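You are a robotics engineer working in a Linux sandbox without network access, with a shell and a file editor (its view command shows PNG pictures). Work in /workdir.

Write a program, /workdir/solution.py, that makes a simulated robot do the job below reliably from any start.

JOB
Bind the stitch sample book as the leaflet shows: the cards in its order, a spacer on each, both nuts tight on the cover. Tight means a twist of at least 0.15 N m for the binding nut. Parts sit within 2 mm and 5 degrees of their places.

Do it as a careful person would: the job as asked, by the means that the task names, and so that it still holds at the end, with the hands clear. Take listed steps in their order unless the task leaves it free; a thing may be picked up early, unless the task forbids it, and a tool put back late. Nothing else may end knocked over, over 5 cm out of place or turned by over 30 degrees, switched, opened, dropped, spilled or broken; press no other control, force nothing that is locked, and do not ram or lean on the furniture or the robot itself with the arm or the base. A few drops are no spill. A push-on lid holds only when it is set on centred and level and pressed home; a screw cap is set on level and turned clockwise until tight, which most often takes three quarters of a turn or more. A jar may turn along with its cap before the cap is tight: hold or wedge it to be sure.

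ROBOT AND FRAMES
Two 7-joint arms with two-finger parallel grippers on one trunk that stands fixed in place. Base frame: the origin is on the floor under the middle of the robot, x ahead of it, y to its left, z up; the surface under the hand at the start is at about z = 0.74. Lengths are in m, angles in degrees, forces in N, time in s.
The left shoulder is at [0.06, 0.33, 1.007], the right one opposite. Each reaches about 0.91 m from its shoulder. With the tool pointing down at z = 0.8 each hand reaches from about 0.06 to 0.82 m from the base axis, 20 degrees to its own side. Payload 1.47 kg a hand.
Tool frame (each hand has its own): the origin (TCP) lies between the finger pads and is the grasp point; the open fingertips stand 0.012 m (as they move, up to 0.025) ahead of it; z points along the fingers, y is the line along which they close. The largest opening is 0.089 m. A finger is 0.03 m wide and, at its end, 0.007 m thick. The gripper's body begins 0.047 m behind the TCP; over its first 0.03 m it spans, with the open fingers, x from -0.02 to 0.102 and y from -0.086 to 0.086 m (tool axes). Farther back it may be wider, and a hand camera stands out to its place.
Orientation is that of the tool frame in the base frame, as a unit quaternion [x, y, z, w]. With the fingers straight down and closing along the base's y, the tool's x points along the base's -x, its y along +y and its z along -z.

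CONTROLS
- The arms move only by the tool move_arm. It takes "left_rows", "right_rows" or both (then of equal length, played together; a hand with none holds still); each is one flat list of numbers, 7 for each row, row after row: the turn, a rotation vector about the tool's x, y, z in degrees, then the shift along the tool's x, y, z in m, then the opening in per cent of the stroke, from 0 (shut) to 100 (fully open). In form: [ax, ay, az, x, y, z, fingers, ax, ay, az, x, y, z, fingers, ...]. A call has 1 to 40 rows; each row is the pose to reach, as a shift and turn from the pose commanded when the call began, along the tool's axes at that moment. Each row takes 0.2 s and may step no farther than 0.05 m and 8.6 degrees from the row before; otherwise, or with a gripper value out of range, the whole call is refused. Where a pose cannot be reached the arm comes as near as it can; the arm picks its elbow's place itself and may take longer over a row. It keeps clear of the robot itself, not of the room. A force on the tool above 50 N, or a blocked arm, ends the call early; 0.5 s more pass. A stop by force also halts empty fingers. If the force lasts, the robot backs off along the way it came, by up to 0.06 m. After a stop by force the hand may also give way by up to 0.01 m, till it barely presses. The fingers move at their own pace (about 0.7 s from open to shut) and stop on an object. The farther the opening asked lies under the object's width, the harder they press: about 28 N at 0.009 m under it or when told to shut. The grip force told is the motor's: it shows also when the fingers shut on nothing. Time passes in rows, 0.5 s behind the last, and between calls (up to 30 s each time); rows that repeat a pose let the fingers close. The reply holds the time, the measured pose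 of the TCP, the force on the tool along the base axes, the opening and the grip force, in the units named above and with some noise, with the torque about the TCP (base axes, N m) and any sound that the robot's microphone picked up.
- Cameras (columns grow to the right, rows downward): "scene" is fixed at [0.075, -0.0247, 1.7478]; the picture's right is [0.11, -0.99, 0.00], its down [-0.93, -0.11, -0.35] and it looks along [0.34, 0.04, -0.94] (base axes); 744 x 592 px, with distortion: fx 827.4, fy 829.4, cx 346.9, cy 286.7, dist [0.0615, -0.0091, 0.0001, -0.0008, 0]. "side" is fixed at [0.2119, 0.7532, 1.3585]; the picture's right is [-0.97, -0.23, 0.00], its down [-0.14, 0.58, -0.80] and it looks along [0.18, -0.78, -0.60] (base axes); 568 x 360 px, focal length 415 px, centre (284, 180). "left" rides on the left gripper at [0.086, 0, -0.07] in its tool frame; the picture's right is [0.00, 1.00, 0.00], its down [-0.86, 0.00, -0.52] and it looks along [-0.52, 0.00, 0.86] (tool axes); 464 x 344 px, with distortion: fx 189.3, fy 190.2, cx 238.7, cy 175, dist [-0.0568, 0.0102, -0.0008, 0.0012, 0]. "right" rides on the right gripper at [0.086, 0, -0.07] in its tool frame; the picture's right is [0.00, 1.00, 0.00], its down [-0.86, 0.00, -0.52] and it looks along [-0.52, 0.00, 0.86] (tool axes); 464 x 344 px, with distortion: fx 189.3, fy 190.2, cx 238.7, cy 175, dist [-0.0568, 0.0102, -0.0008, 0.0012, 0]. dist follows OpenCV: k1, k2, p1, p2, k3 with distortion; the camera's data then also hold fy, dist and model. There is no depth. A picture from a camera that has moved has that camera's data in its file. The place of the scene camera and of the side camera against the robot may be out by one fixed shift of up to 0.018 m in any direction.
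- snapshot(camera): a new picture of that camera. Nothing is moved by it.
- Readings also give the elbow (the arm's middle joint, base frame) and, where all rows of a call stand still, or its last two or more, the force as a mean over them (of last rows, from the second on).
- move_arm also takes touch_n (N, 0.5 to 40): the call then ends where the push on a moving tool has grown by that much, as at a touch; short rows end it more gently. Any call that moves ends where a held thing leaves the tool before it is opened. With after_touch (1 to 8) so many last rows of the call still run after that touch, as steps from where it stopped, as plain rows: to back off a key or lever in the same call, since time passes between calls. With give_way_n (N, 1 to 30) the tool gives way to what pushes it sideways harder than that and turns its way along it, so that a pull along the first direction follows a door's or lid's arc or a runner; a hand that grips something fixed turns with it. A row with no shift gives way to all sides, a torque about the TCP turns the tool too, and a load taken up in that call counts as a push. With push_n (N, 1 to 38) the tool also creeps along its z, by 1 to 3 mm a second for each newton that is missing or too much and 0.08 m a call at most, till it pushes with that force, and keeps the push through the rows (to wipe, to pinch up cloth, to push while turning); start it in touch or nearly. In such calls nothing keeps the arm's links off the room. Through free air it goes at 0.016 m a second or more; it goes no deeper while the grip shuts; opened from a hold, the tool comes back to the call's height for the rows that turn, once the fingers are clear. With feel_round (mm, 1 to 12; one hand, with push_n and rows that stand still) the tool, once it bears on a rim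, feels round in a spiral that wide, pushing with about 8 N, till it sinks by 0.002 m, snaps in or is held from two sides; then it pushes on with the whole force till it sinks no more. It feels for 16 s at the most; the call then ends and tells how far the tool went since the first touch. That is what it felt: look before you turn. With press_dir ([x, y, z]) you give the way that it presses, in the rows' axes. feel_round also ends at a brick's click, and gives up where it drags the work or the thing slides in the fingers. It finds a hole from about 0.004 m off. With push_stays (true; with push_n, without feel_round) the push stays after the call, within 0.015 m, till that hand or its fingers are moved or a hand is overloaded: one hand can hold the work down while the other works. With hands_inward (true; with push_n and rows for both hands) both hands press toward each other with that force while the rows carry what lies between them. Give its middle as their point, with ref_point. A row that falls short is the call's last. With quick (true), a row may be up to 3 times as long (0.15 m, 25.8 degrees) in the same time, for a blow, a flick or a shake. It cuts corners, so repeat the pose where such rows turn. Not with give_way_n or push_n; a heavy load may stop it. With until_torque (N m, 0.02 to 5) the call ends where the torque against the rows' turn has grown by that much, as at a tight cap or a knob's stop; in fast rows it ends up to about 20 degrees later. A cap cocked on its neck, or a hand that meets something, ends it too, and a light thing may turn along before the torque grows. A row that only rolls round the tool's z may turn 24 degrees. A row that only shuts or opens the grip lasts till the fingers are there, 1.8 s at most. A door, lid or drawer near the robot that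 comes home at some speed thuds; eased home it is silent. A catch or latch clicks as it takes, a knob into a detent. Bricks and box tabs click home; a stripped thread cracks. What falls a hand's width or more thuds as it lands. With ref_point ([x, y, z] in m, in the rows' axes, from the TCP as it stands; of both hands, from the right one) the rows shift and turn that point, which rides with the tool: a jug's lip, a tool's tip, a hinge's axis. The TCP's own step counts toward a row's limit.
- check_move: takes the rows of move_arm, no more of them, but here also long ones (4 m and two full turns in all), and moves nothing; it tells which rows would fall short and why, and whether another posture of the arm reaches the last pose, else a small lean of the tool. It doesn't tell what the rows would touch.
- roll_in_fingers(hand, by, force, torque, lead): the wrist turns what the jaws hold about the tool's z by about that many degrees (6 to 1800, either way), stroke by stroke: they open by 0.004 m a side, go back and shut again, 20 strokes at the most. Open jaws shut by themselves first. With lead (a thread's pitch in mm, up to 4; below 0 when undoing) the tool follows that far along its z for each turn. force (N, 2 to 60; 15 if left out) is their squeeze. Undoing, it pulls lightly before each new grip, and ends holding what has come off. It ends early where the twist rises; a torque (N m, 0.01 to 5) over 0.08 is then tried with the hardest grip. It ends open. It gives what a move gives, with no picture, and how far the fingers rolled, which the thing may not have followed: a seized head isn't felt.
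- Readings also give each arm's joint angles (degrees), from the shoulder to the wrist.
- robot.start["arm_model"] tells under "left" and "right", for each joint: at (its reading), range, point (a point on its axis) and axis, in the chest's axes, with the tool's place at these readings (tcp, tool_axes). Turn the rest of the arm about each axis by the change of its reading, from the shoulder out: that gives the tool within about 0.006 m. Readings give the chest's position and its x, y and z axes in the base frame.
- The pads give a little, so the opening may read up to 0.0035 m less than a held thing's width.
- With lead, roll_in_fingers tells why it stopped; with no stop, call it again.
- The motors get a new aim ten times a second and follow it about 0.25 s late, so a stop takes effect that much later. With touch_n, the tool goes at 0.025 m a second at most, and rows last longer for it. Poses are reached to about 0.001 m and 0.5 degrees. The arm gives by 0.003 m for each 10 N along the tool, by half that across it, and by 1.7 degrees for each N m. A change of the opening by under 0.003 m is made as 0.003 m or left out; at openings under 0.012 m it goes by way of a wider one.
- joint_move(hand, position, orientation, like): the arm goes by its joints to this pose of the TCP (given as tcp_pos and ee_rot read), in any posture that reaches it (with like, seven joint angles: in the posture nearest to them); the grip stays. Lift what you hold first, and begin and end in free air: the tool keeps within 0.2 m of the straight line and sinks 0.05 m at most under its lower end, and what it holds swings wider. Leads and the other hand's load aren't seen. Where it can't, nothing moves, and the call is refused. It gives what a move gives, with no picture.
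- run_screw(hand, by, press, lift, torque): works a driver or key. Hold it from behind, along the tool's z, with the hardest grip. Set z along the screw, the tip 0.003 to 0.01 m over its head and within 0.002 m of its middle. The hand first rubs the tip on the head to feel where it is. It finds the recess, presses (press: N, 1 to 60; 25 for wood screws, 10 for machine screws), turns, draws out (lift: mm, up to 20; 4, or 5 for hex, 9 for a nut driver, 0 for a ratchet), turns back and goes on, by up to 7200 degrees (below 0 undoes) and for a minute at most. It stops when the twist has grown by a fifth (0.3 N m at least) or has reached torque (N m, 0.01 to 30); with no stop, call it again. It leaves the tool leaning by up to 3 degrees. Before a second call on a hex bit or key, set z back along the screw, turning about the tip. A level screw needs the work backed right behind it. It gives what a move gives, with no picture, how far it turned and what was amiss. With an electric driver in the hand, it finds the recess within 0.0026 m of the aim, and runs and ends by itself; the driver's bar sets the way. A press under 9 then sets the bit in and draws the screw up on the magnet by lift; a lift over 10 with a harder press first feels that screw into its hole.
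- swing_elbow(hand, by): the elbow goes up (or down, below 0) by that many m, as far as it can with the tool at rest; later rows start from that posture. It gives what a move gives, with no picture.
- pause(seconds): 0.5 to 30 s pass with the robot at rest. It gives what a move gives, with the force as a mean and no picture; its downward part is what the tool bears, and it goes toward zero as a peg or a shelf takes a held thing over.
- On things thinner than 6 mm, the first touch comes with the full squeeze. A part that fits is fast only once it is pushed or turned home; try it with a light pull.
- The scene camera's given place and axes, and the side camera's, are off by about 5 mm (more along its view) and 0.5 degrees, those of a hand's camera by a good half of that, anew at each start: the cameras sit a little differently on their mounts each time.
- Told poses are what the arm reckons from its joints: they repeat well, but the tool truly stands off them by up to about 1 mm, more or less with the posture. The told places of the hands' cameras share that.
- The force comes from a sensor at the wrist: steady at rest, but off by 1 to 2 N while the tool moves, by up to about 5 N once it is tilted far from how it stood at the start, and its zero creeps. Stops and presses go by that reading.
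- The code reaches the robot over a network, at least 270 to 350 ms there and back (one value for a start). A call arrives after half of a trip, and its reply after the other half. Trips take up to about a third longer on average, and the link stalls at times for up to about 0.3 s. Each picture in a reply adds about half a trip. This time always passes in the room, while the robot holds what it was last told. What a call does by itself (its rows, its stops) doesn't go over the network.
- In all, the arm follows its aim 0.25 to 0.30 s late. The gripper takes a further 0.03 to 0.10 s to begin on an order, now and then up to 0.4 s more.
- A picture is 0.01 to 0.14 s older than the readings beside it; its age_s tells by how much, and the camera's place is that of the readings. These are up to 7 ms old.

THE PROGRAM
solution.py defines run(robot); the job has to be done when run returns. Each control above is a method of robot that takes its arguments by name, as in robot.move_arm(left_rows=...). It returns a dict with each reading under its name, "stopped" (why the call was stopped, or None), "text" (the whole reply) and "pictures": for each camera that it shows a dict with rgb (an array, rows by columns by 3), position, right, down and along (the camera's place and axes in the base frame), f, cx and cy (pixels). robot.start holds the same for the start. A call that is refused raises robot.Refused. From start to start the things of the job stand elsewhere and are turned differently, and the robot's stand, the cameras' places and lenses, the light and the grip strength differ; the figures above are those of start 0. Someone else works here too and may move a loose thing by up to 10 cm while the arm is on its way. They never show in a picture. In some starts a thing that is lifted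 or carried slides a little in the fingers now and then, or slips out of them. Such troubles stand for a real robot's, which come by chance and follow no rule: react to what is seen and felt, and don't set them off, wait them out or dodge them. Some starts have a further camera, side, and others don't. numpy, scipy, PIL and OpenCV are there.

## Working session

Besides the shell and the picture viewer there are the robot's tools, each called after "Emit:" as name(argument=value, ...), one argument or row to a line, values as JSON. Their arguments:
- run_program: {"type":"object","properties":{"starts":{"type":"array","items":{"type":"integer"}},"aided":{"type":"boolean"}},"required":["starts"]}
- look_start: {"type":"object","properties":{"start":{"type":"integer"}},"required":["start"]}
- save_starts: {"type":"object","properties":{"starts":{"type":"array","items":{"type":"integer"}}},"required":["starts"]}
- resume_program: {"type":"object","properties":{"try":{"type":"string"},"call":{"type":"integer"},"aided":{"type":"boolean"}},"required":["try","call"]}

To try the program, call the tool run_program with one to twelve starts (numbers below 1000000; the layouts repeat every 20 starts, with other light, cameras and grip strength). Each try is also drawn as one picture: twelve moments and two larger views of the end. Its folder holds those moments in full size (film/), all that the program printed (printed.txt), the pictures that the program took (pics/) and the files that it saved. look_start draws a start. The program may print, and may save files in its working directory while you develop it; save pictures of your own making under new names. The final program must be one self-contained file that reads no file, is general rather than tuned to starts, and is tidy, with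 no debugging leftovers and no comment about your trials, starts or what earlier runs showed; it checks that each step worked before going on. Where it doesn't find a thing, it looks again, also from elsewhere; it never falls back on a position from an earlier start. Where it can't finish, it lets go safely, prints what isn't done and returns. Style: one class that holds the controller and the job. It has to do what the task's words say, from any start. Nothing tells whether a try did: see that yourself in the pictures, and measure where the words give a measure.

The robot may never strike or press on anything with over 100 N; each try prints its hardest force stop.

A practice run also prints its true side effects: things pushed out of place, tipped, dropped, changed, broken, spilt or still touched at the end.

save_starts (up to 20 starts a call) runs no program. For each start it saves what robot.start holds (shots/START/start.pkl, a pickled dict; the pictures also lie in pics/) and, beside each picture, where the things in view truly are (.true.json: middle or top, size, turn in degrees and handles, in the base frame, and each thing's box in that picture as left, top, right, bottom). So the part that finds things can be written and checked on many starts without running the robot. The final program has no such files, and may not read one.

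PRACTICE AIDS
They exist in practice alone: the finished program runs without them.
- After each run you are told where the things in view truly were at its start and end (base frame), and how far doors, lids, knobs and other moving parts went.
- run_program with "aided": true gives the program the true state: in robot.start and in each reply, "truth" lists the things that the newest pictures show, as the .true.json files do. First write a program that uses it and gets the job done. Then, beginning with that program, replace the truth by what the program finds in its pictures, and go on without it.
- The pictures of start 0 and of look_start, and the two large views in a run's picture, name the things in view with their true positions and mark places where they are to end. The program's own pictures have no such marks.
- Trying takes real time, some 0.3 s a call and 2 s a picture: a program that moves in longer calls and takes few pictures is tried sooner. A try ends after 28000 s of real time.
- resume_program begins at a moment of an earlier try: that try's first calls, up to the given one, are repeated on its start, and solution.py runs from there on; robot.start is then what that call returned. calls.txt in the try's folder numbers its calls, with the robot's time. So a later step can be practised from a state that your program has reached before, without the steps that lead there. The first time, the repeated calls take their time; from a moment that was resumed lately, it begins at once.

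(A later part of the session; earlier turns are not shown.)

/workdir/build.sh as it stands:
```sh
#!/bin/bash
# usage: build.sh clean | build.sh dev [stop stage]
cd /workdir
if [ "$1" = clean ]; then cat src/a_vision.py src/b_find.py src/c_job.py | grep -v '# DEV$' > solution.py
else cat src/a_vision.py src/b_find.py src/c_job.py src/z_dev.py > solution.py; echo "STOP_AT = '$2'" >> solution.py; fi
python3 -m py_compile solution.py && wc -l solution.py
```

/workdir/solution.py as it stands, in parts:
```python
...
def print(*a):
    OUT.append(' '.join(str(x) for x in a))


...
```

Emit:
run_program(
  starts=[1201,1213,1219,1223,1205,1214,1216,1218,1220,1227],
  aided=true,
)

```text
start 1201: the program ran to its end; ended at 161 s after 67 calls; force stops 0; side effects: none; picture: runs/034_start1201/film.png
truly, at the start (base frame, m): sample card middle [0.348, -0.325, 0.758], turned -90.0 degrees; spacer strip middle [0.38, 0.07, 0.756], turned 0.0 degrees; sample card middle [0.548, 0.245, 0.758], turned -90.0 degrees; spacer strip middle [0.38, 0.015, 0.756], turned 0.0 degrees; sample card middle [0.548, -0.325, 0.758], turned -90.0 degrees; spacer strip middle [0.38, -0.04, 0.756], turned 0.0 degrees; sample card middle [0.348, 0.245, 0.758], turned -90.0 degrees; spacer strip middle [0.38, -0.095, 0.756], turned 0.0 degrees; sample card middle [0.448, 0.245, 0.758], turned -90.0 degrees; spacer strip middle [0.38, -0.15, 0.756], turned 0.0 degrees; front cover middle [0.448, -0.325, 0.756], turned -90.0 degrees; binding nut middle [0.627, 0.071, 0.746], turned 130.0 degrees; binding nut middle [0.541, -0.205, 0.752], turned 87.0 degrees; book parts board middle [0.448, -0.04, 0.747], turned -90.0 degrees; back cover middle [0.523, -0.04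, 0.768], turned -90.0 degrees; sample book leaflet middle [0.769, 0.064, 0.873], turned -88.0 degrees
truly, at the end (base frame, m): sample card middle [0.348, -0.325, 0.758], turned -90.0 degrees; spacer strip middle [0.38, 0.07, 0.756], turned 0.0 degrees; sample card middle [0.548, 0.245, 0.758], turned -90.0 degrees; spacer strip middle [0.38, 0.015, 0.756], turned 0.0 degrees; sample card middle [0.548, -0.325, 0.758], turned -90.0 degrees; spacer strip middle [0.38, -0.04, 0.756], turned 0.0 degrees; sample card middle [0.348, 0.245, 0.758], turned -90.0 degrees; spacer strip middle [0.38, -0.095, 0.756], turned 0.0 degrees; sample card middle [0.448, 0.245, 0.758], turned -90.0 degrees; spacer strip middle [0.38, -0.15, 0.756], turned 0.0 degrees; front cover middle [0.448, -0.325, 0.756], turned -90.0 degrees; binding nut middle [0.627, 0.071, 0.746], turned 130.0 degrees; binding nut middle [0.541, -0.205, 0.752], turned 87.0 degrees; teal stitched napkin middle [0.636, 0.552, 0.741], its own corners [[0.768, 0.431, 0.741], [0.759, 0.675, 0.742], [0.512, 0.668, 0.741], [0.521, 0.425, 0.743]], 100% lying open
EXP knocked L0 t112 [('back', [0.536, -0.038, 0.771], -101.0, 0), ('book', [0.448, -0.04, 0.747], -90.0, 0)]
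EXP after L0 t154 [('book', [0.448, -0.04, 0.747], -90.0, 0), ('back', [0.523, -0.041, 0.768], -90.0, 0)]
Stopped because dev stop. Not done: card 1, spacer 1, card 2, spacer 2, card 3, spacer 3, card 4, spacer 4, card 5, spacer 5, the front cover, the first nut, th
wall 259.94883942604065 epoch 1798201169.6749814

start 1213: the program ran to its end; ended at 190 s after 83 calls; force stops 0; side effects: none; picture: runs/034_start1213/film.png
truly, at the start (base frame, m): sample card middle [0.298, -0.225, 0.758], turned -90.0 degrees; spacer strip middle [0.33, 0.17, 0.756], turned 0.0 degrees; sample card middle [0.498, 0.345, 0.758], turned -90.0 degrees; spacer strip middle [0.33, 0.115, 0.756], turned 0.0 degrees; sample card middle [0.498, -0.225, 0.758], turned -90.0 degrees; spacer strip middle [0.33, 0.06, 0.756], turned 0.0 degrees; sample card middle [0.298, 0.345, 0.758], turned -90.0 degrees; spacer strip middle [0.33, 0.005, 0.756], turned 0.0 degrees; sample card middle [0.398, 0.345, 0.758], turned -90.0 degrees; spacer strip middle [0.33, -0.05, 0.756], turned 0.0 degrees; front cover middle [0.398, -0.225, 0.756], turned -90.0 degrees; binding nut middle [0.596, 0.272, 0.746], turned -10.0 degrees; binding nut middle [0.523, -0.104, 0.752], turned -172.0 degrees; book parts board middle [0.398, 0.06, 0.747], turned -90.0 degrees; back cover middle [0.473, 0.06, 0.768], turned -90.0 degrees; sample book leaflet middle [0.722, 0.018, 0.873], turned -88.0 degrees
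truly, at the end (base frame, m): sample card middle [0.472, 0.06, 0.753], turned -90.0 degrees; spacer strip middle [0.33, 0.17, 0.756], turned 0.0 degrees; sample card middle [0.498, 0.345, 0.758], turned -90.0 degrees; spacer strip middle [0.33, 0.115, 0.756], turned 0.0 degrees; sample card middle [0.498, -0.225, 0.758], turned -90.0 degrees; spacer strip middle [0.33, 0.06, 0.756], turned 0.0 degrees; sample card middle [0.298, 0.345, 0.758], turned -90.0 degrees; spacer strip middle [0.33, 0.005, 0.756], turned 0.0 degrees; sample card middle [0.398, 0.345, 0.758], turned -90.0 degrees; spacer strip middle [0.33, -0.05, 0.756], turned 0.0 degrees; front cover middle [0.398, -0.225, 0.756], turned -90.0 degrees; binding nut middle [0.596, 0.272, 0.746], turned -10.0 degrees; binding nut middle [0.523, -0.104, 0.752], turned -172.0 degrees; book parts board middle [0.398, 0.06, 0.747], turned -90.0 degrees; back cover middle [0.472, 0.061, 0.768], turned -90.0 degrees
EXP knocked L1 t140 [('back', [0.484, 0.063, 0.771], -99.0, 3), ('book', [0.398, 0.06, 0.747], -90.0, 0)]
EXP after L1 t182 [('back', [0.472, 0.061, 0.768], -90.0, 0), ('book', [0.398, 0.06, 0.747], -90.0, 0)]
Stopped because dev stop. Not done: spacer 1, card 2, spacer 2, card 3, spacer 3, card 4, spacer 4, card 5, spacer 5, the front cover, the first nut, the second
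wall 288.03182721138 epoch 1798201206.9261012

start 1219: the program ran to its end; ended at 417 s after 179 calls; force stops 0; side effects: none; picture: runs/034_start1219/film.png
truly, at the start (base frame, m): sample card middle [0.298, -0.425, 0.758], turned -90.0 degrees; spacer strip middle [0.33, -0.03, 0.756], turned 0.0 degrees; sample card middle [0.498, 0.145, 0.758], turned -90.0 degrees; spacer strip middle [0.33, -0.085, 0.756], turned 0.0 degrees; sample card middle [0.498, -0.425, 0.758], turned -90.0 degrees; spacer strip middle [0.33, -0.14, 0.756], turned 0.0 degrees; sample card middle [0.298, 0.145, 0.758], turned -90.0 degrees; spacer strip middle [0.33, -0.195, 0.756], turned 0.0 degrees; sample card middle [0.398, 0.145, 0.758], turned -90.0 degrees; spacer strip middle [0.33, -0.25, 0.756], turned 0.0 degrees; front cover middle [0.398, -0.425, 0.756], turned -90.0 degrees; binding nut middle [0.553, -0.055, 0.752], turned -15.0 degrees; binding nut middle [0.385, -0.285, 0.752], turned -8.0 degrees; back cover middle [0.473, -0.14, 0.768], turned -90.0 degrees; book parts board middle [0.398, -0.14, 0.747], turned -90.0 degrees; sample book leaflet middle [0.71, -0.154, 0.873], turned -96.0 degrees
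truly, at the end (base frame, m): sample card middle [0.472, -0.14, 0.755], turned -90.0 degrees; spacer strip middle [0.33, -0.03, 0.756], turned 0.0 degrees; sample card middle [0.473, -0.14, 0.76], turned -90.0 degrees; spacer strip middle [0.33, -0.085, 0.756], turned 0.0 degrees; sample card middle [0.473, -0.141, 0.766], turned -91.0 degrees; spacer strip middle [0.33, -0.14, 0.756], turned 0.0 degrees; sample card middle [0.298, 0.145, 0.758], turned -90.0 degrees; spacer strip middle [0.492, -0.14, 0.761], turned -90.0 degrees; sample card middle [0.398, 0.145, 0.758], turned -90.0 degrees; spacer strip middle [0.492, -0.141, 0.755], turned -90.0 degrees; front cover middle [0.398, -0.425, 0.756], turned -90.0 degrees; binding nut middle [0.553, -0.055, 0.752], turned -15.0 degrees; binding nut middle [0.385, -0.285, 0.752], turned -8.0 degrees; book parts board middle [0.398, -0.14, 0.747], turned -90.0 degrees; teal stitched napkin middle [0.586, 0.452, 0.741], its own corners [[0.718, 0.33, 0.741], [0.709, 0.574, 0.742], [0.463, 0.568, 0.741], [0.471, 0.324, 0.743]], 100% lying open; back cover middle [0.473, -0.14, 0.77], turned -90.0 degrees
EXP knocked L5 t367 [('back', [0.467, -0.143, 0.771], -96.0, 0), ('book', [0.398, -0.14, 0.747], -90.0, 0)]
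EXP after L5 t410 [('back', [0.473, -0.14, 0.77], -90.0, 3), ('book', [0.398, -0.14, 0.747], -90.0, 0)]
Stopped because dev stop. Not done: spacer 3, card 4, spacer 4, card 5, spacer 5, the front cover, the first nut, the second nut, trying the first nut again.
wall 581.3324861526489 epoch 1798201247.3693106

start 1223: the program ran to its end; ended at 497 s after 232 calls; force stops 0; side effects: none; picture: runs/034_start1223/film.png
truly, at the start (base frame, m): sample card middle [0.398, -0.275, 0.758], turned -90.0 degrees; spacer strip middle [0.43, 0.12, 0.756], turned 0.0 degrees; sample card middle [0.598, 0.295, 0.758], turned -90.0 degrees; spacer strip middle [0.43, 0.065, 0.756], turned 0.0 degrees; sample card middle [0.598, -0.275, 0.758], turned -90.0 degrees; spacer strip middle [0.43, 0.01, 0.756], turned 0.0 degrees; sample card middle [0.398, 0.295, 0.758], turned -90.0 degrees; spacer strip middle [0.43, -0.045, 0.756], turned 0.0 degrees; sample card middle [0.498, 0.295, 0.758], turned -90.0 degrees; spacer strip middle [0.43, -0.1, 0.756], turned 0.0 degrees; front cover middle [0.498, -0.275, 0.756], turned -90.0 degrees; binding nut middle [0.615, 0.172, 0.752], turned 36.0 degrees; binding nut middle [0.345, -0.16, 0.752], turned 28.0 degrees; book parts board middle [0.498, 0.01, 0.747], turned -90.0 degrees; back cover middle [0.573, 0.01, 0.768], turned -90.0 degrees; sample book leaflet middle [0.798, -0.007, 0.873], turned -84.0 degrees
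truly, at the end (base frame, m): sample card middle [0.573, 0.01, 0.753], turned -90.0 degrees; spacer strip middle [0.593, 0.011, 0.76], turned 91.0 degrees; sample card middle [0.573, 0.011, 0.759], turned -89.0 degrees; spacer strip middle [0.592, 0.01, 0.772], turned 90.0 degrees; sample card middle [0.572, 0.01, 0.765], turned -90.0 degrees; spacer strip middle [0.593, 0.01, 0.766], turned -90.0 degrees; sample card middle [0.572, 0.01, 0.771], turned -90.0 degrees; spacer strip middle [0.455, -0.032, 0.753], turned -14.0 degrees; sample card middle [0.498, 0.295, 0.758], turned -90.0 degrees; spacer strip middle [0.592, 0.01, 0.754], turned -90.0 degrees; front cover middle [0.498, -0.275, 0.756], turned -90.0 degrees; binding nut middle [0.615, 0.172, 0.752], turned 36.0 degrees; binding nut middle [0.345, -0.16, 0.752], turned 28.0 degrees
EXP knocked L8 t451 [('back', [0.584, 0.013, 0.771], -99.0, 3), ('book', [0.498, 0.01, 0.747], -90.0, 0)]
EXP after L8 t490 [('book', [0.498, 0.01, 0.747], -90.0, 0), ('back', [0.573, 0.01, 0.768], -90.0, 0)]
Stopped because dev stop. Not done: card 5, spacer 5, the front cover, the first nut, the second nut, trying the first nut again.
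wall 719.0871860980988 epoch 1798201207.8238769

start 1205: the program ran to its end; ended at 165 s after 69 calls; force stops 0; side effects: none; picture: runs/034_start1205/film.png
truly, at the start (base frame, m): sample card middle [0.298, -0.375, 0.758], turned -90.0 degrees; spacer strip middle [0.33, 0.02, 0.756], turned 0.0 degrees; sample card middle [0.498, 0.195, 0.758], turned -90.0 degrees; spacer strip middle [0.33, -0.035, 0.756], turned 0.0 degrees; sample card middle [0.498, -0.375, 0.758], turned -90.0 degrees; spacer strip middle [0.33, -0.09, 0.756], turned 0.0 degrees; sample card middle [0.298, 0.195, 0.758], turned -90.0 degrees; spacer strip middle [0.33, -0.145, 0.756], turned 0.0 degrees; sample card middle [0.398, 0.195, 0.758], turned -90.0 degrees; spacer strip middle [0.33, -0.2, 0.756], turned 0.0 degrees; front cover middle [0.398, -0.375, 0.756], turned -90.0 degrees; binding nut middle [0.571, 0.112, 0.746], turned -61.0 degrees; binding nut middle [0.434, -0.263, 0.752], turned 118.0 degrees; back cover middle [0.473, -0.09, 0.768], turned -90.0 degrees; book parts board middle [0.398, -0.09, 0.747], turned -90.0 degrees; sample book leaflet middle [0.72, -0.126, 0.873], turned -95.0 degrees
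truly, at the end (base frame, m): sample card middle [0.298, -0.375, 0.758], turned -90.0 degrees; spacer strip middle [0.33, 0.02, 0.756], turned 0.0 degrees; sample card middle [0.498, 0.195, 0.758], turned -90.0 degrees; spacer strip middle [0.33, -0.035, 0.756], turned 0.0 degrees; sample card middle [0.498, -0.375, 0.758], turned -90.0 degrees; spacer strip middle [0.33, -0.09, 0.756], turned 0.0 degrees; sample card middle [0.298, 0.195, 0.758], turned -90.0 degrees; spacer strip middle [0.33, -0.145, 0.756], turned 0.0 degrees; sample card middle [0.398, 0.195, 0.758], turned -90.0 degrees; spacer strip middle [0.33, -0.2, 0.756], turned 0.0 degrees; front cover middle [0.398, -0.375, 0.756], turned -90.0 degrees; binding nut middle [0.571, 0.112, 0.746], turned -61.0 degrees; binding nut middle [0.434, -0.263, 0.752], turned 118.0 degrees; teal stitched napkin middle [0.586, 0.502, 0.741], its own corners [[0.718, 0.38, 0.741], [0.709, 0.624, 0.742], [0.463, 0.618, 0.741], [0.471, 0.374, 0.743]], 100% lying open; book parts board middle [0.398, -0.09, 0.747], turned -90.0 degrees; back cover middle [0.473, -0.089, 0.768], turned -90.0 degrees
EXP knocked L0 t116 [('back', [0.465, -0.098, 0.771], -85.0, 0), ('book', [0.398, -0.09, 0.747], -90.0, 0)]
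EXP after L0 t158 [('book', [0.398, -0.09, 0.747], -90.0, 0), ('back', [0.473, -0.089, 0.768], -90.0, 0)]
Stopped because dev stop. Not done: card 1, spacer 1, card 2, spacer 2, card 3, spacer 3, card 4, spacer 4, card 5, spacer 5, the front cover, the first nut, th
wall 242.92113184928894 epoch 1798201209.2579956

start 1214: the program ran to its end; ended at 249 s after 106 calls; force stops 0; side effects: none; picture: runs/034_start1214/film.png
truly, at the start (base frame, m): sample card middle [0.448, -0.425, 0.758], turned -90.0 degrees; spacer strip middle [0.48, -0.03, 0.756], turned 0.0 degrees; sample card middle [0.648, 0.145, 0.758], turned -90.0 degrees; spacer strip middle [0.48, -0.085, 0.756], turned 0.0 degrees; sample card middle [0.648, -0.425, 0.758], turned -90.0 degrees; spacer strip middle [0.48, -0.14, 0.756], turned 0.0 degrees; sample card middle [0.448, 0.145, 0.758], turned -90.0 degrees; spacer strip middle [0.48, -0.195, 0.756], turned 0.0 degrees; sample card middle [0.548, 0.145, 0.758], turned -90.0 degrees; spacer strip middle [0.48, -0.25, 0.756], turned 0.0 degrees; front cover middle [0.548, -0.425, 0.756], turned -90.0 degrees; binding nut middle [0.647, -0.012, 0.752], turned -56.0 degrees; binding nut middle [0.657, -0.283, 0.752], turned 30.0 degrees; book parts board middle [0.548, -0.14, 0.747], turned -90.0 degrees; back cover middle [0.623, -0.14, 0.768], turned -90.0 degrees
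truly, at the end (base frame, m): sample card middle [0.623, -0.14, 0.753], turned -90.0 degrees; spacer strip middle [0.48, -0.03, 0.756], turned 0.0 degrees; sample card middle [0.648, 0.145, 0.758], turned -90.0 degrees; spacer strip middle [0.48, -0.085, 0.756], turned 0.0 degrees; sample card middle [0.648, -0.425, 0.758], turned -90.0 degrees; spacer strip middle [0.48, -0.14, 0.756], turned 0.0 degrees; sample card middle [0.448, 0.145, 0.758], turned -90.0 degrees; spacer strip middle [0.48, -0.195, 0.756], turned 0.0 degrees; sample card middle [0.548, 0.145, 0.758], turned -90.0 degrees; spacer strip middle [0.643, -0.14, 0.754], turned 90.0 degrees; front cover middle [0.548, -0.425, 0.756], turned -90.0 degrees; binding nut middle [0.647, -0.012, 0.752], turned -56.0 degrees; binding nut middle [0.657, -0.283, 0.752], turned 30.0 degrees; book parts board middle [0.548, -0.14, 0.747], turned -90.0 degrees
EXP knocked L2 t198 [('back', [0.613, -0.144, 0.771], -82.0, 0), ('book', [0.548, -0.14, 0.747], -90.0, 0)]
EXP after L2 t242 [('back', [0.623, -0.14, 0.768], -90.0, 0), ('book', [0.548, -0.14, 0.747], -90.0, 0)]
Stopped because dev stop. Not done: card 2, spacer 2, card 3, spacer 3, card 4, spacer 4, card 5, spacer 5, the front cover, the first nut, the second nut, tryi
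wall 375.97350096702576 epoch 1798201169.6730022

start 1216: the program ran to its end; ended at 283 s after 125 calls; force stops 0; side effects: none; picture: runs/034_start1216/film.png
truly, at the start (base frame, m): sample card middle [0.348, -0.375, 0.758], turned -90.0 degrees; spacer strip middle [0.38, 0.02, 0.756], turned 0.0 degrees; sample card middle [0.548, 0.195, 0.758], turned -90.0 degrees; spacer strip middle [0.38, -0.035, 0.756], turned 0.0 degrees; sample card middle [0.548, -0.375, 0.758], turned -90.0 degrees; spacer strip middle [0.38, -0.09, 0.756], turned 0.0 degrees; sample card middle [0.348, 0.195, 0.758], turned -90.0 degrees; spacer strip middle [0.38, -0.145, 0.756], turned 0.0 degrees; sample card middle [0.448, 0.195, 0.758], turned -90.0 degrees; spacer strip middle [0.38, -0.2, 0.756], turned 0.0 degrees; front cover middle [0.448, -0.375, 0.756], turned -90.0 degrees; binding nut middle [0.592, -0.075, 0.752], turned -163.0 degrees; binding nut middle [0.483, -0.234, 0.752], turned -107.0 degrees; book parts board middle [0.448, -0.09, 0.747], turned -90.0 degrees; back cover middle [0.523, -0.09, 0.768], turned -90.0 degrees; sample book leaflet middle [0.771, -0.101, 0.873], turned -100.0 degrees
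truly, at the end (base frame, m): sample card middle [0.523, -0.091, 0.753], turned -90.0 degrees; spacer strip middle [0.38, 0.02, 0.756], turned 0.0 degrees; sample card middle [0.523, -0.09, 0.759], turned -90.0 degrees; spacer strip middle [0.38, -0.035, 0.756], turned 0.0 degrees; sample card middle [0.548, -0.375, 0.758], turned -90.0 degrees; spacer strip middle [0.38, -0.09, 0.756], turned 0.0 degrees; sample card middle [0.348, 0.195, 0.758], turned -90.0 degrees; spacer strip middle [0.38, -0.145, 0.756], turned 0.0 degrees; sample card middle [0.448, 0.195, 0.758], turned -90.0 degrees; spacer strip middle [0.543, -0.09, 0.754], turned 90.0 degrees; front cover middle [0.448, -0.375, 0.756], turned -90.0 degrees; binding nut middle [0.592, -0.075, 0.752], turned -163.0 degrees; binding nut middle [0.483, -0.234, 0.752], turned -107.0 degrees; book parts board middle [0.448, -0.09, 0.747], turned -90.0 degrees; teal stitched napkin middle [0.636, 0.502, 0.741], its own corners [[0.768, 0.38, 0.741], [0.759, 0.624, 0.742], [0.513, 0.618, 0.741], [0.521, 0.374, 0.743]], 100% lying open; back cover middle [0.523, -0.09, 0.768], turned -90.0 degrees
EXP knocked L3 t235 [('back', [0.523, -0.082, 0.77], -90.0, 1), ('book', [0.448, -0.09, 0.747], -90.0, 0)]
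EXP after L3 t276 [('book', [0.448, -0.09, 0.747], -90.0, 0), ('back', [0.523, -0.09, 0.768], -90.0, 0)]
Stopped because dev stop. Not done: spacer 2, card 3, spacer 3, card 4, spacer 4, card 5, spacer 5, the front cover, the first nut, the second nut, trying the f
wall 433.99414706230164 epoch 1798201169.687506

start 1218: the program ran to its end; ended at 321 s after 141 calls; force stops 0; side effects: none; picture: runs/034_start1218/film.png
truly, at the start (base frame, m): sample card middle [0.448, -0.275, 0.758], turned -90.0 degrees; spacer strip middle [0.48, 0.12, 0.756], turned 0.0 degrees; sample card middle [0.648, 0.295, 0.758], turned -90.0 degrees; spacer strip middle [0.48, 0.065, 0.756], turned 0.0 degrees; sample card middle [0.648, -0.275, 0.758], turned -90.0 degrees; spacer strip middle [0.48, 0.01, 0.756], turned 0.0 degrees; sample card middle [0.448, 0.295, 0.758], turned -90.0 degrees; spacer strip middle [0.48, -0.045, 0.756], turned 0.0 degrees; sample card middle [0.548, 0.295, 0.758], turned -90.0 degrees; spacer strip middle [0.48, -0.1, 0.756], turned 0.0 degrees; front cover middle [0.548, -0.275, 0.756], turned -90.0 degrees; binding nut middle [0.714, 0.033, 0.75], turned -117.0 degrees; binding nut middle [0.679, -0.161, 0.752], turned -21.0 degrees; book parts board middle [0.548, 0.01, 0.747], turned -90.0 degrees; back cover middle [0.623, 0.01, 0.768], turned -90.0 degrees
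truly, at the end (base frame, m): sample card middle [0.623, 0.01, 0.753], turned -90.0 degrees; spacer strip middle [0.643, 0.011, 0.76], turned 90.0 degrees; sample card middle [0.623, 0.011, 0.759], turned -90.0 degrees; spacer strip middle [0.48, 0.065, 0.756], turned 0.0 degrees; sample card middle [0.648, -0.275, 0.758], turned -90.0 degrees; spacer strip middle [0.48, 0.01, 0.756], turned 0.0 degrees; sample card middle [0.448, 0.295, 0.758], turned -90.0 degrees; spacer strip middle [0.48, -0.045, 0.756], turned 0.0 degrees; sample card middle [0.548, 0.295, 0.758], turned -90.0 degrees; spacer strip middle [0.643, 0.01, 0.754], turned -90.0 degrees; front cover middle [0.548, -0.275, 0.756], turned -90.0 degrees; binding nut middle [0.714, 0.033, 0.75], turned -117.0 degrees; binding nut middle [0.679, -0.161, 0.752], turned -21.0 degrees
EXP knocked L4 t271 [('back', [0.631, 0.01, 0.77], -83.0, 4), ('book', [0.548, 0.01, 0.747], -90.0, 0)]
EXP after L4 t314 [('book', [0.548, 0.01, 0.747], -90.0, 0), ('back', [0.623, 0.01, 0.768], -90.0, 0)]
Stopped because dev stop. Not done: card 3, spacer 3, card 4, spacer 4, card 5, spacer 5, the front cover, the first nut, the second nut, trying the first nut a
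wall 507.3120114803314 epoch 1798201170.0297043

start 1220: the program ran to its end; ended at 149 s after 64 calls; force stops 0; side effects: none; picture: runs/034_start1220/film.png
truly, at the start (base frame, m): sample card middle [0.348, -0.275, 0.758], turned -90.0 degrees; spacer strip middle [0.38, 0.12, 0.756], turned 0.0 degrees; sample card middle [0.548, 0.295, 0.758], turned -90.0 degrees; spacer strip middle [0.38, 0.065, 0.756], turned 0.0 degrees; sample card middle [0.548, -0.275, 0.758], turned -90.0 degrees; spacer strip middle [0.38, 0.01, 0.756], turned 0.0 degrees; sample card middle [0.348, 0.295, 0.758], turned -90.0 degrees; spacer strip middle [0.38, -0.045, 0.756], turned 0.0 degrees; sample card middle [0.448, 0.295, 0.758], turned -90.0 degrees; spacer strip middle [0.38, -0.1, 0.756], turned 0.0 degrees; front cover middle [0.448, -0.275, 0.756], turned -90.0 degrees; binding nut middle [0.604, 0.235, 0.752], turned -105.0 degrees; binding nut middle [0.335, -0.134, 0.752], turned -99.0 degrees; book parts board middle [0.448, 0.01, 0.747], turned -90.0 degrees; back cover middle [0.523, 0.01, 0.768], turned -90.0 degrees; sample book leaflet middle [0.747, -0.022, 0.873], turned -90.0 degrees
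truly, at the end (base frame, m): sample card middle [0.348, -0.275, 0.758], turned -90.0 degrees; spacer strip middle [0.38, 0.12, 0.756], turned 0.0 degrees; sample card middle [0.548, 0.295, 0.758], turned -90.0 degrees; spacer strip middle [0.38, 0.065, 0.756], turned 0.0 degrees; sample card middle [0.548, -0.275, 0.758], turned -90.0 degrees; spacer strip middle [0.38, 0.01, 0.756], turned 0.0 degrees; sample card middle [0.348, 0.295, 0.758], turned -90.0 degrees; spacer strip middle [0.38, -0.045, 0.756], turned 0.0 degrees; sample card middle [0.448, 0.295, 0.758], turned -90.0 degrees; spacer strip middle [0.38, -0.1, 0.756], turned 0.0 degrees; front cover middle [0.448, -0.275, 0.756], turned -90.0 degrees; binding nut middle [0.604, 0.235, 0.752], turned -105.0 degrees; binding nut middle [0.335, -0.134, 0.752], turned -99.0 degrees
EXP knocked L0 t100 [('back', [0.538, 0.01, 0.77], -90.0, 4), ('book', [0.448, 0.01, 0.747], -90.0, 0)]
EXP after L0 t142 [('book', [0.448, 0.01, 0.747], -90.0, 0), ('back', [0.523, 0.01, 0.768], -90.0, 0)]
Stopped because dev stop. Not done: card 1, spacer 1, card 2, spacer 2, card 3, spacer 3, card 4, spacer 4, card 5, spacer 5, the front cover, the first nut, th
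wall 219.1096773147583 epoch 1798201246.1754181

start 1227: the program ran to its end; ended at 249 s after 107 calls; force stops 0; side effects: none; picture: runs/034_start1227/film.png
truly, at the start (base frame, m): sample card middle [0.398, -0.325, 0.758], turned -90.0 degrees; spacer strip middle [0.43, 0.07, 0.756], turned 0.0 degrees; sample card middle [0.598, 0.245, 0.758], turned -90.0 degrees; spacer strip middle [0.43, 0.015, 0.756], turned 0.0 degrees; sample card middle [0.598, -0.325, 0.758], turned -90.0 degrees; spacer strip middle [0.43, -0.04, 0.756], turned 0.0 degrees; sample card middle [0.398, 0.245, 0.758], turned -90.0 degrees; spacer strip middle [0.43, -0.095, 0.756], turned 0.0 degrees; sample card middle [0.498, 0.245, 0.758], turned -90.0 degrees; spacer strip middle [0.43, -0.15, 0.756], turned 0.0 degrees; front cover middle [0.498, -0.325, 0.756], turned -90.0 degrees; binding nut middle [0.638, 0.103, 0.752], turned 37.0 degrees; binding nut middle [0.646, -0.213, 0.752], turned 67.0 degrees; book parts board middle [0.498, -0.04, 0.747], turned -90.0 degrees; back cover middle [0.573, -0.04, 0.768], turned -90.0 degrees; sample book leaflet middle [0.82, -0.121, 0.873], turned -92.0 degrees
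truly, at the end (base frame, m): sample card middle [0.573, -0.04, 0.753], turned -90.0 degrees; spacer strip middle [0.43, 0.07, 0.756], turned 0.0 degrees; sample card middle [0.598, 0.245, 0.758], turned -90.0 degrees; spacer strip middle [0.43, 0.015, 0.756], turned 0.0 degrees; sample card middle [0.598, -0.325, 0.758], turned -90.0 degrees; spacer strip middle [0.43, -0.04, 0.756], turned 0.0 degrees; sample card middle [0.398, 0.245, 0.758], turned -90.0 degrees; spacer strip middle [0.43, -0.095, 0.756], turned 0.0 degrees; sample card middle [0.498, 0.245, 0.758], turned -90.0 degrees; spacer strip middle [0.43, -0.15, 0.756], turned 0.0 degrees; front cover middle [0.498, -0.325, 0.756], turned -90.0 degrees; binding nut middle [0.638, 0.103, 0.752], turned 37.0 degrees; binding nut middle [0.646, -0.213, 0.752], turned 67.0 degrees
EXP knocked L1 t198 [('back', [0.578, -0.051, 0.771], -87.0, 0), ('book', [0.498, -0.04, 0.747], -90.0, 0)]
EXP after L1 t242 [('back', [0.573, -0.04, 0.768], -90.0, 0), ('book', [0.498, -0.04, 0.747], -90.0, 0)]
Stopped because dev stop. Not done: spacer 1, card 2, spacer 2, card 3, spacer 3, card 4, spacer 4, card 5, spacer 5, the front cover, the first nut, the second
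wall 363.88276982307434 epoch 1798201206.0272567
```

```bash
cd /workdir; for s in 1201 1213 1219 1223 1205 1214 1216 1218 1220 1227; do echo == $s; awk '/EXP knocked/{c=1} c' runs/034_start$s/trace.txt | grep -E "STACK|REFER|pressed" | cut -c1-120; done; awk '/EXP knocked/{c=1} c' runs/034_start1219/trace.txt | cut -c1-190 | head -50
```

```text
== 1201
STACK 0 0.8984 0.3616 [-2.4 12.8 3.6 | 1.37 -0.34 -11.11]
pressed 0 0.4
STACK 0 0.7725 0.7396 [1.2 -0.1 1.2 | 0.48 0.40 -0.24]
== 1213
STACK 1 0.9397 0.2481 [-2.4 11.4 2.9 | 3.60 0.11 -8.95]
pressed 3 0.1
STACK 1 0.8774 0.866 [-0.2 -1.1 0.9 | 0.64 -0.11 0.17]
== 1219
STACK 5 0.8944 0.2827 [3.8 -5.9 4.0 | 0.98 -0.17 -5.89]
pressed 15 -0.2
STACK 5 0.6279 0.6007 [-0.3 -0.4 1.9 | -1.29 -0.44 -0.71]
== 1223
STACK 8 0.8613 0.2686 [-2.2 10.3 4.0 | 5.52 -0.01 -8.93]
pressed 24 -1.1
STACK 8 0.8311 0.811 [0.4 -0.4 1.6 | 2.69 -0.24 0.34]
== 1205
STACK 0 0.8665 0.2011 [8.0 -8.0 3.8 | 1.22 -0.05 4.80]
pressed 0 -0.1
STACK 0 0.7812 0.7386 [-0.5 0.2 0.5 | -0.38 -0.38 0.08]
== 1214
STACK 2 0.931 0.2535 [3.6 -10.5 4.6 | 3.12 0.41 8.17]
pressed 6 -0.3
STACK 2 0.8955 0.8341 [-0.1 -0.1 1.8 | 3.44 0.52 0.07]
== 1216
STACK 3 0.9621 0.4451 [-8.0 -0.1 2.3 | 1.07 0.98 -0.30]
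pressed 9 -0.2
STACK 3 0.9189 0.9103 [0.2 -0.3 0.7 | 1.40 -0.06 0.21]
== 1218
STACK 4 0.7566 0.2767 [0.3 9.2 3.8 | 5.65 -0.01 7.08]
pressed 12 -0.4
STACK 4 0.7689 0.7414 [-0.1 -0.0 2.1 | 2.71 -0.33 -0.04]
== 1220
STACK 0 0.9063 0.345 [0.8 15.9 2.2 | 5.04 0.53 -0.09]
pressed 0 0.2
STACK 0 0.8758 0.8641 [0.8 0.6 0.6 | -0.13 0.74 0.00]
== 1227
STACK 1 0.9755 0.2512 [11.2 5.3 4.2 | 1.00 -0.41 3.19]
pressed 3 0.3
STACK 1 0.9699 0.9699 [-0.1 -0.2 0.8 | 0.65 -0.47 -0.10]
EXP knocked L5 t367 [('back', [0.467, -0.143, 0.771], -96.0, 0), ('book', [0.398, -0.14, 0.747], -90.0, 0)]
   #152 t370 w515 r n4 (0.4727 -0.1195 0.8746) y90 j-63 e[0.5 -0.2 -0.0 | -0.08 0.08 0.16] F(-0.2 -0.2 -0.4) Tz-0.01 g88.8/0    
   #153 PIC 23 right
   #154 t372 w518 r n4 (0.4129 -0.1699 0.8743) y90 j-64 e[0.1 0.0 0.3 | -0.08 0.08 0.16] F(-0.3 -0.1 -0.2) Tz-0.01 g88.8/0    
   #155 PIC 24 right
   #156 t374 w521 r n5 (0.5327 -0.1703 0.8741) y90 j-73 e[-0.3 -0.2 0.5 | -0.08 0.08 0.16] F(-0.3 0 -0.2) Tz-0.01 g88.8/0    
   #157 PIC 25 right
jig 1 [0.3 0.3 -0.2 | 0.00 0.00 0.02]
STACK 5 0.8944 0.2827 [3.8 -5.9 4.0 | 0.98 -0.17 -5.89]
   #158 t378 w526 r n5 (0.4682 -0.1346 0.8366) y84 j-52 e[0.1 0.2 -0.0 | 0.06 -0.09 -0.04] F(-0.2 0 -0.3) Tz0.00 g73.9/0    
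   #159 t381 w529 r n13 (0.4668 -0.1415 0.7722) y84 j-52 e[0.1 -0.4 0.0 | 0.06 -0.09 -0.04] F(-0.2 0 -0.2) Tz-0.01 g73.9/0 {'touch_n': 4}   
   #160 t383 w530 r n5 (0.4669 -0.1419 0.7645) y84 j-53 e[-0.3 -0.3 0.0 | 0.06 -0.09 -0.04] F(-0.4 -0.4 0.8) Tz-0.01 g73.9/0 {'touch_n': 3}  stopped in row 5 (right hand): TOUCH 
   #161 t385 w532 r n3 (0.4669 -0.1416 0.7676) y84 j-53 e[0.0 -0.3 0.0 | 0.06 -0.09 -0.04] F(0 -0.3 -0.2) Tz0.00 g73.9/0    
   #162 t386 w535 r n2 (0.4672 -0.1416 0.7684) y84 j-53 e[-0.0 0.1 -0.8 | -0.02 0.01 -0.03] F(0.4 -0.4 0.8) Tz-0.05 g60.0/28    
   #163 t389 w542 r n7 (0.4732 -0.1379 0.7761) y90 j-58 e[0.1 0.4 0.7 | 0.04 -0.06 -0.14] F(-0.3 -0.3 -1.5) Tz0.00 g60.0/28    
   #164 t391 w547 r n5 (0.4726 -0.1385 0.7681) y90 j-58 e[-0.6 -0.2 0.1 | 0.04 -0.06 -0.14] F(-0.2 -0.2 -0.1) Tz0.00 g60.0/28 {'touch_n': 3}  stopped in row 5 (right hand): TOUCH 
   #165 t392 w550 r n2 (0.4726 -0.1385 0.7682) y90 j-58 e[-0.6 -0.2 0.0 | 0.04 -0.06 -0.14] F(-0.1 -0.1 0.1) Tz0.00 g73.9/0    
   #166 t395 w552 r n7 (0.4729 -0.1307 0.8368) y90 j-58 e[0.1 0.0 -0.2 | 0.12 0.03 -0.04] F(-0.2 0 -0.3) Tz0.00 g73.9/0    
   #167 t396 w555 r n3 (0.4967 -0.1405 0.8369) y90 j-67 e[-0.3 -0.1 -0.3 | -0.08 -0.24 -0.08] F(-0.3 -0.1 -0.4) Tz0.00 g0.0/22    
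   #168 t399 w558 r n9 (0.4963 -0.1396 0.7929) y90 j-68 e[0.6 -0.6 -0.0 | -0.08 -0.24 -0.08] F(-0.1 -0.1 -0.3) Tz0.00 g0.0/22 {'touch_n': 4}   
   #169 t401 w562 r n5 (0.4968 -0.1394 0.7887) y90 j-68 e[0.8 -0.1 0.0 | -0.08 -0.24 -0.08] F(0 -0.3 0.8) Tz0.01 g0.0/22 {'touch_n': 4}  stopped in row 5 (right hand): TOUCH 
pressed 15 -0.2
   #170 t403 w568 r n6 (0.4968 -0.1405 0.8363) y90 j-67 e[-0.3 -0.0 0.3 | -0.08 -0.24 -0.16] F(-0.1 0 -0.4) Tz0.00 g0.0/21    
   #171 t405 w569 r n4 (0.4724 -0.1198 0.8742) y90 j-63 e[0.2 -0.5 0.4 | -0.16 0.00 0.08] F(0 0 -0.5) Tz0.00 g88.8/0    
   #172 PIC 26 right
   #173 t407 w572 r n4 (0.4128 -0.1698 0.8744) y90 j-64 e[0.2 -0.1 0.2 | -0.08 -0.08 0.08] F(0 0 -0.1) Tz0.00 g88.8/0    
   #174 PIC 27 right
   #175 t410 w575 r n6 (0.5325 -0.1703 0.8743) y90 j-73 e[-0.3 -0.4 0.3 | -0.08 -0.08 0.08] F(-0.3 -0.2 -0.4) Tz0.00 g88.8/0    
   #176 PIC 28 right
jig 0.91 [1.1 0.6 -4.2 | 0.00 0.00 0.01]
STACK 5 0.6279 0.6007 [-0.3 -0.4 1.9 | -1.29 -0.44 -0.71]
   #177 PIC 29 right
EXP after L5 t410 [('back', [0.473, -0.14, 0.77], -90.0, 3), ('book', [0.398, -0.14, 0.747], -90.0, 0)]
Stopped because dev stop. Not done: spacer 3, card 4, spacer 4, card 5, spacer 5, the front cover, the first nut, the second nut, trying the first nut again.
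   #178 t414 w579 r n2 (0.5332 -0.1697 0.8741) y90 j-73 e[0.3 0.4 0.4 | -0.06 -0.06 0.06] F(-0.3 -0.3 -0.4) Tz-0.01 g88.8/0    
   #179 t417 w581 r n11 (0.3199 -0.3894 1.01) y90 j-88 e[0.6 -0.1 0.1 | -0.16 0.00 -0.00] F(0.1 -0.1 -0.3) Tz0.00 g88.8/0    
wall 581.3324861526489 epoch 1798201247.3693106
```

```bash
cd /workdir && ./build.sh clean && cp solution.py solution_final_v11.py && rm -rf src_v11 && cp -r src src_v11 && grep -nE "DEV|note\(|stage\(|open\(|truth|pickle" solution.py; awk 'length>120{print FILENAME": "FNR}' solution.py; python3 -m pyflakes solution.py 2>&1 | head; python3 - <<'EOF'
import ast,re
s=open('/workdir/solution.py').read()
t=ast.parse(s)
names=[n.name for n in ast.walk(t) if isinstance(n,(ast.FunctionDef,ast.ClassDef))]
names+=[x.id for n in t.body if isinstance(n,ast.Assign) for tt in n.targets for x in ast.walk(tt) if isinstance(x,ast.Name)]
print('unused:',[n for n in names if len(re.findall(r'\b'+n+r'\b',s))<2])
import builtins
defined=set(dir(builtins))|{n.id for n in ast.walk(t) if isinstance(n,ast.Name) and isinstance(n.ctx,ast.Store)}|set(names)|{a.arg for n in ast.walk(t) if isinstance(n,ast.arguments) for a in n.args+n.kwonlyargs+[x for x in (n.vararg,n.kwarg) if x]}|{(a.asname or a.name).split('.')[0] for n in ast.walk(t) if isinstance(n,(ast.Import,ast.ImportFrom)) for a in n.names}|{n.name for n in ast.walk(t) if isinstance(n,ast.ExceptHandler)}
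print('undefined:',{n.id for n in ast.walk(t) if isinstance(n,ast.Name) and n.id not in defined})
EOF
head -30 solution.py
```

```text
1943 solution.py
python3.13: No module named pyflakes
unused: ['__init__']
undefined: set()
"""Binds the stitch sample book: cards and spacers onto the posts, then the cover and two nuts.

Poses are 4x4 matrices. A part's frame lies in the middle of its top face, with x along its
length and y toward its holes. The book's frame is that of the back cover.
"""
import contextlib
import itertools
from types import SimpleNamespace

import cv2
import numpy as np
from scipy.optimize import linear_sum_assignment
from scipy.spatial.distance import cdist
from scipy.spatial.transform import Rotation

MM = 0.001
DEG = np.pi / 180

TABLE_GUESS = 0.74          # the table's height, until a finger has felt the back cover
BOARD_DEPTH = 0.003         # the board's top lies this far under the back cover's top
TABLE_DEPTH = 0.009         # and the table this far
REST_HEIGHT = 0.009         # the top of a flat part on its rests stands this far over it
POST_HEIGHT = 0.041         # and the posts' tips this far
POSTS = (0.05, -0.05)       # where they stand along the book
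BOARD = ((-0.38, -0.235), (0.38, 0.085))    # the board's corners in the book's frame
PILOT = 0.003               # the unthreaded length at a post's tip
PITCH = 0.0008
SAMPLES = 5
TIGHT = 0.26                # N m; the job asks for 0.15 at least
STROKE = 0.0888             # the fingers' full opening
```

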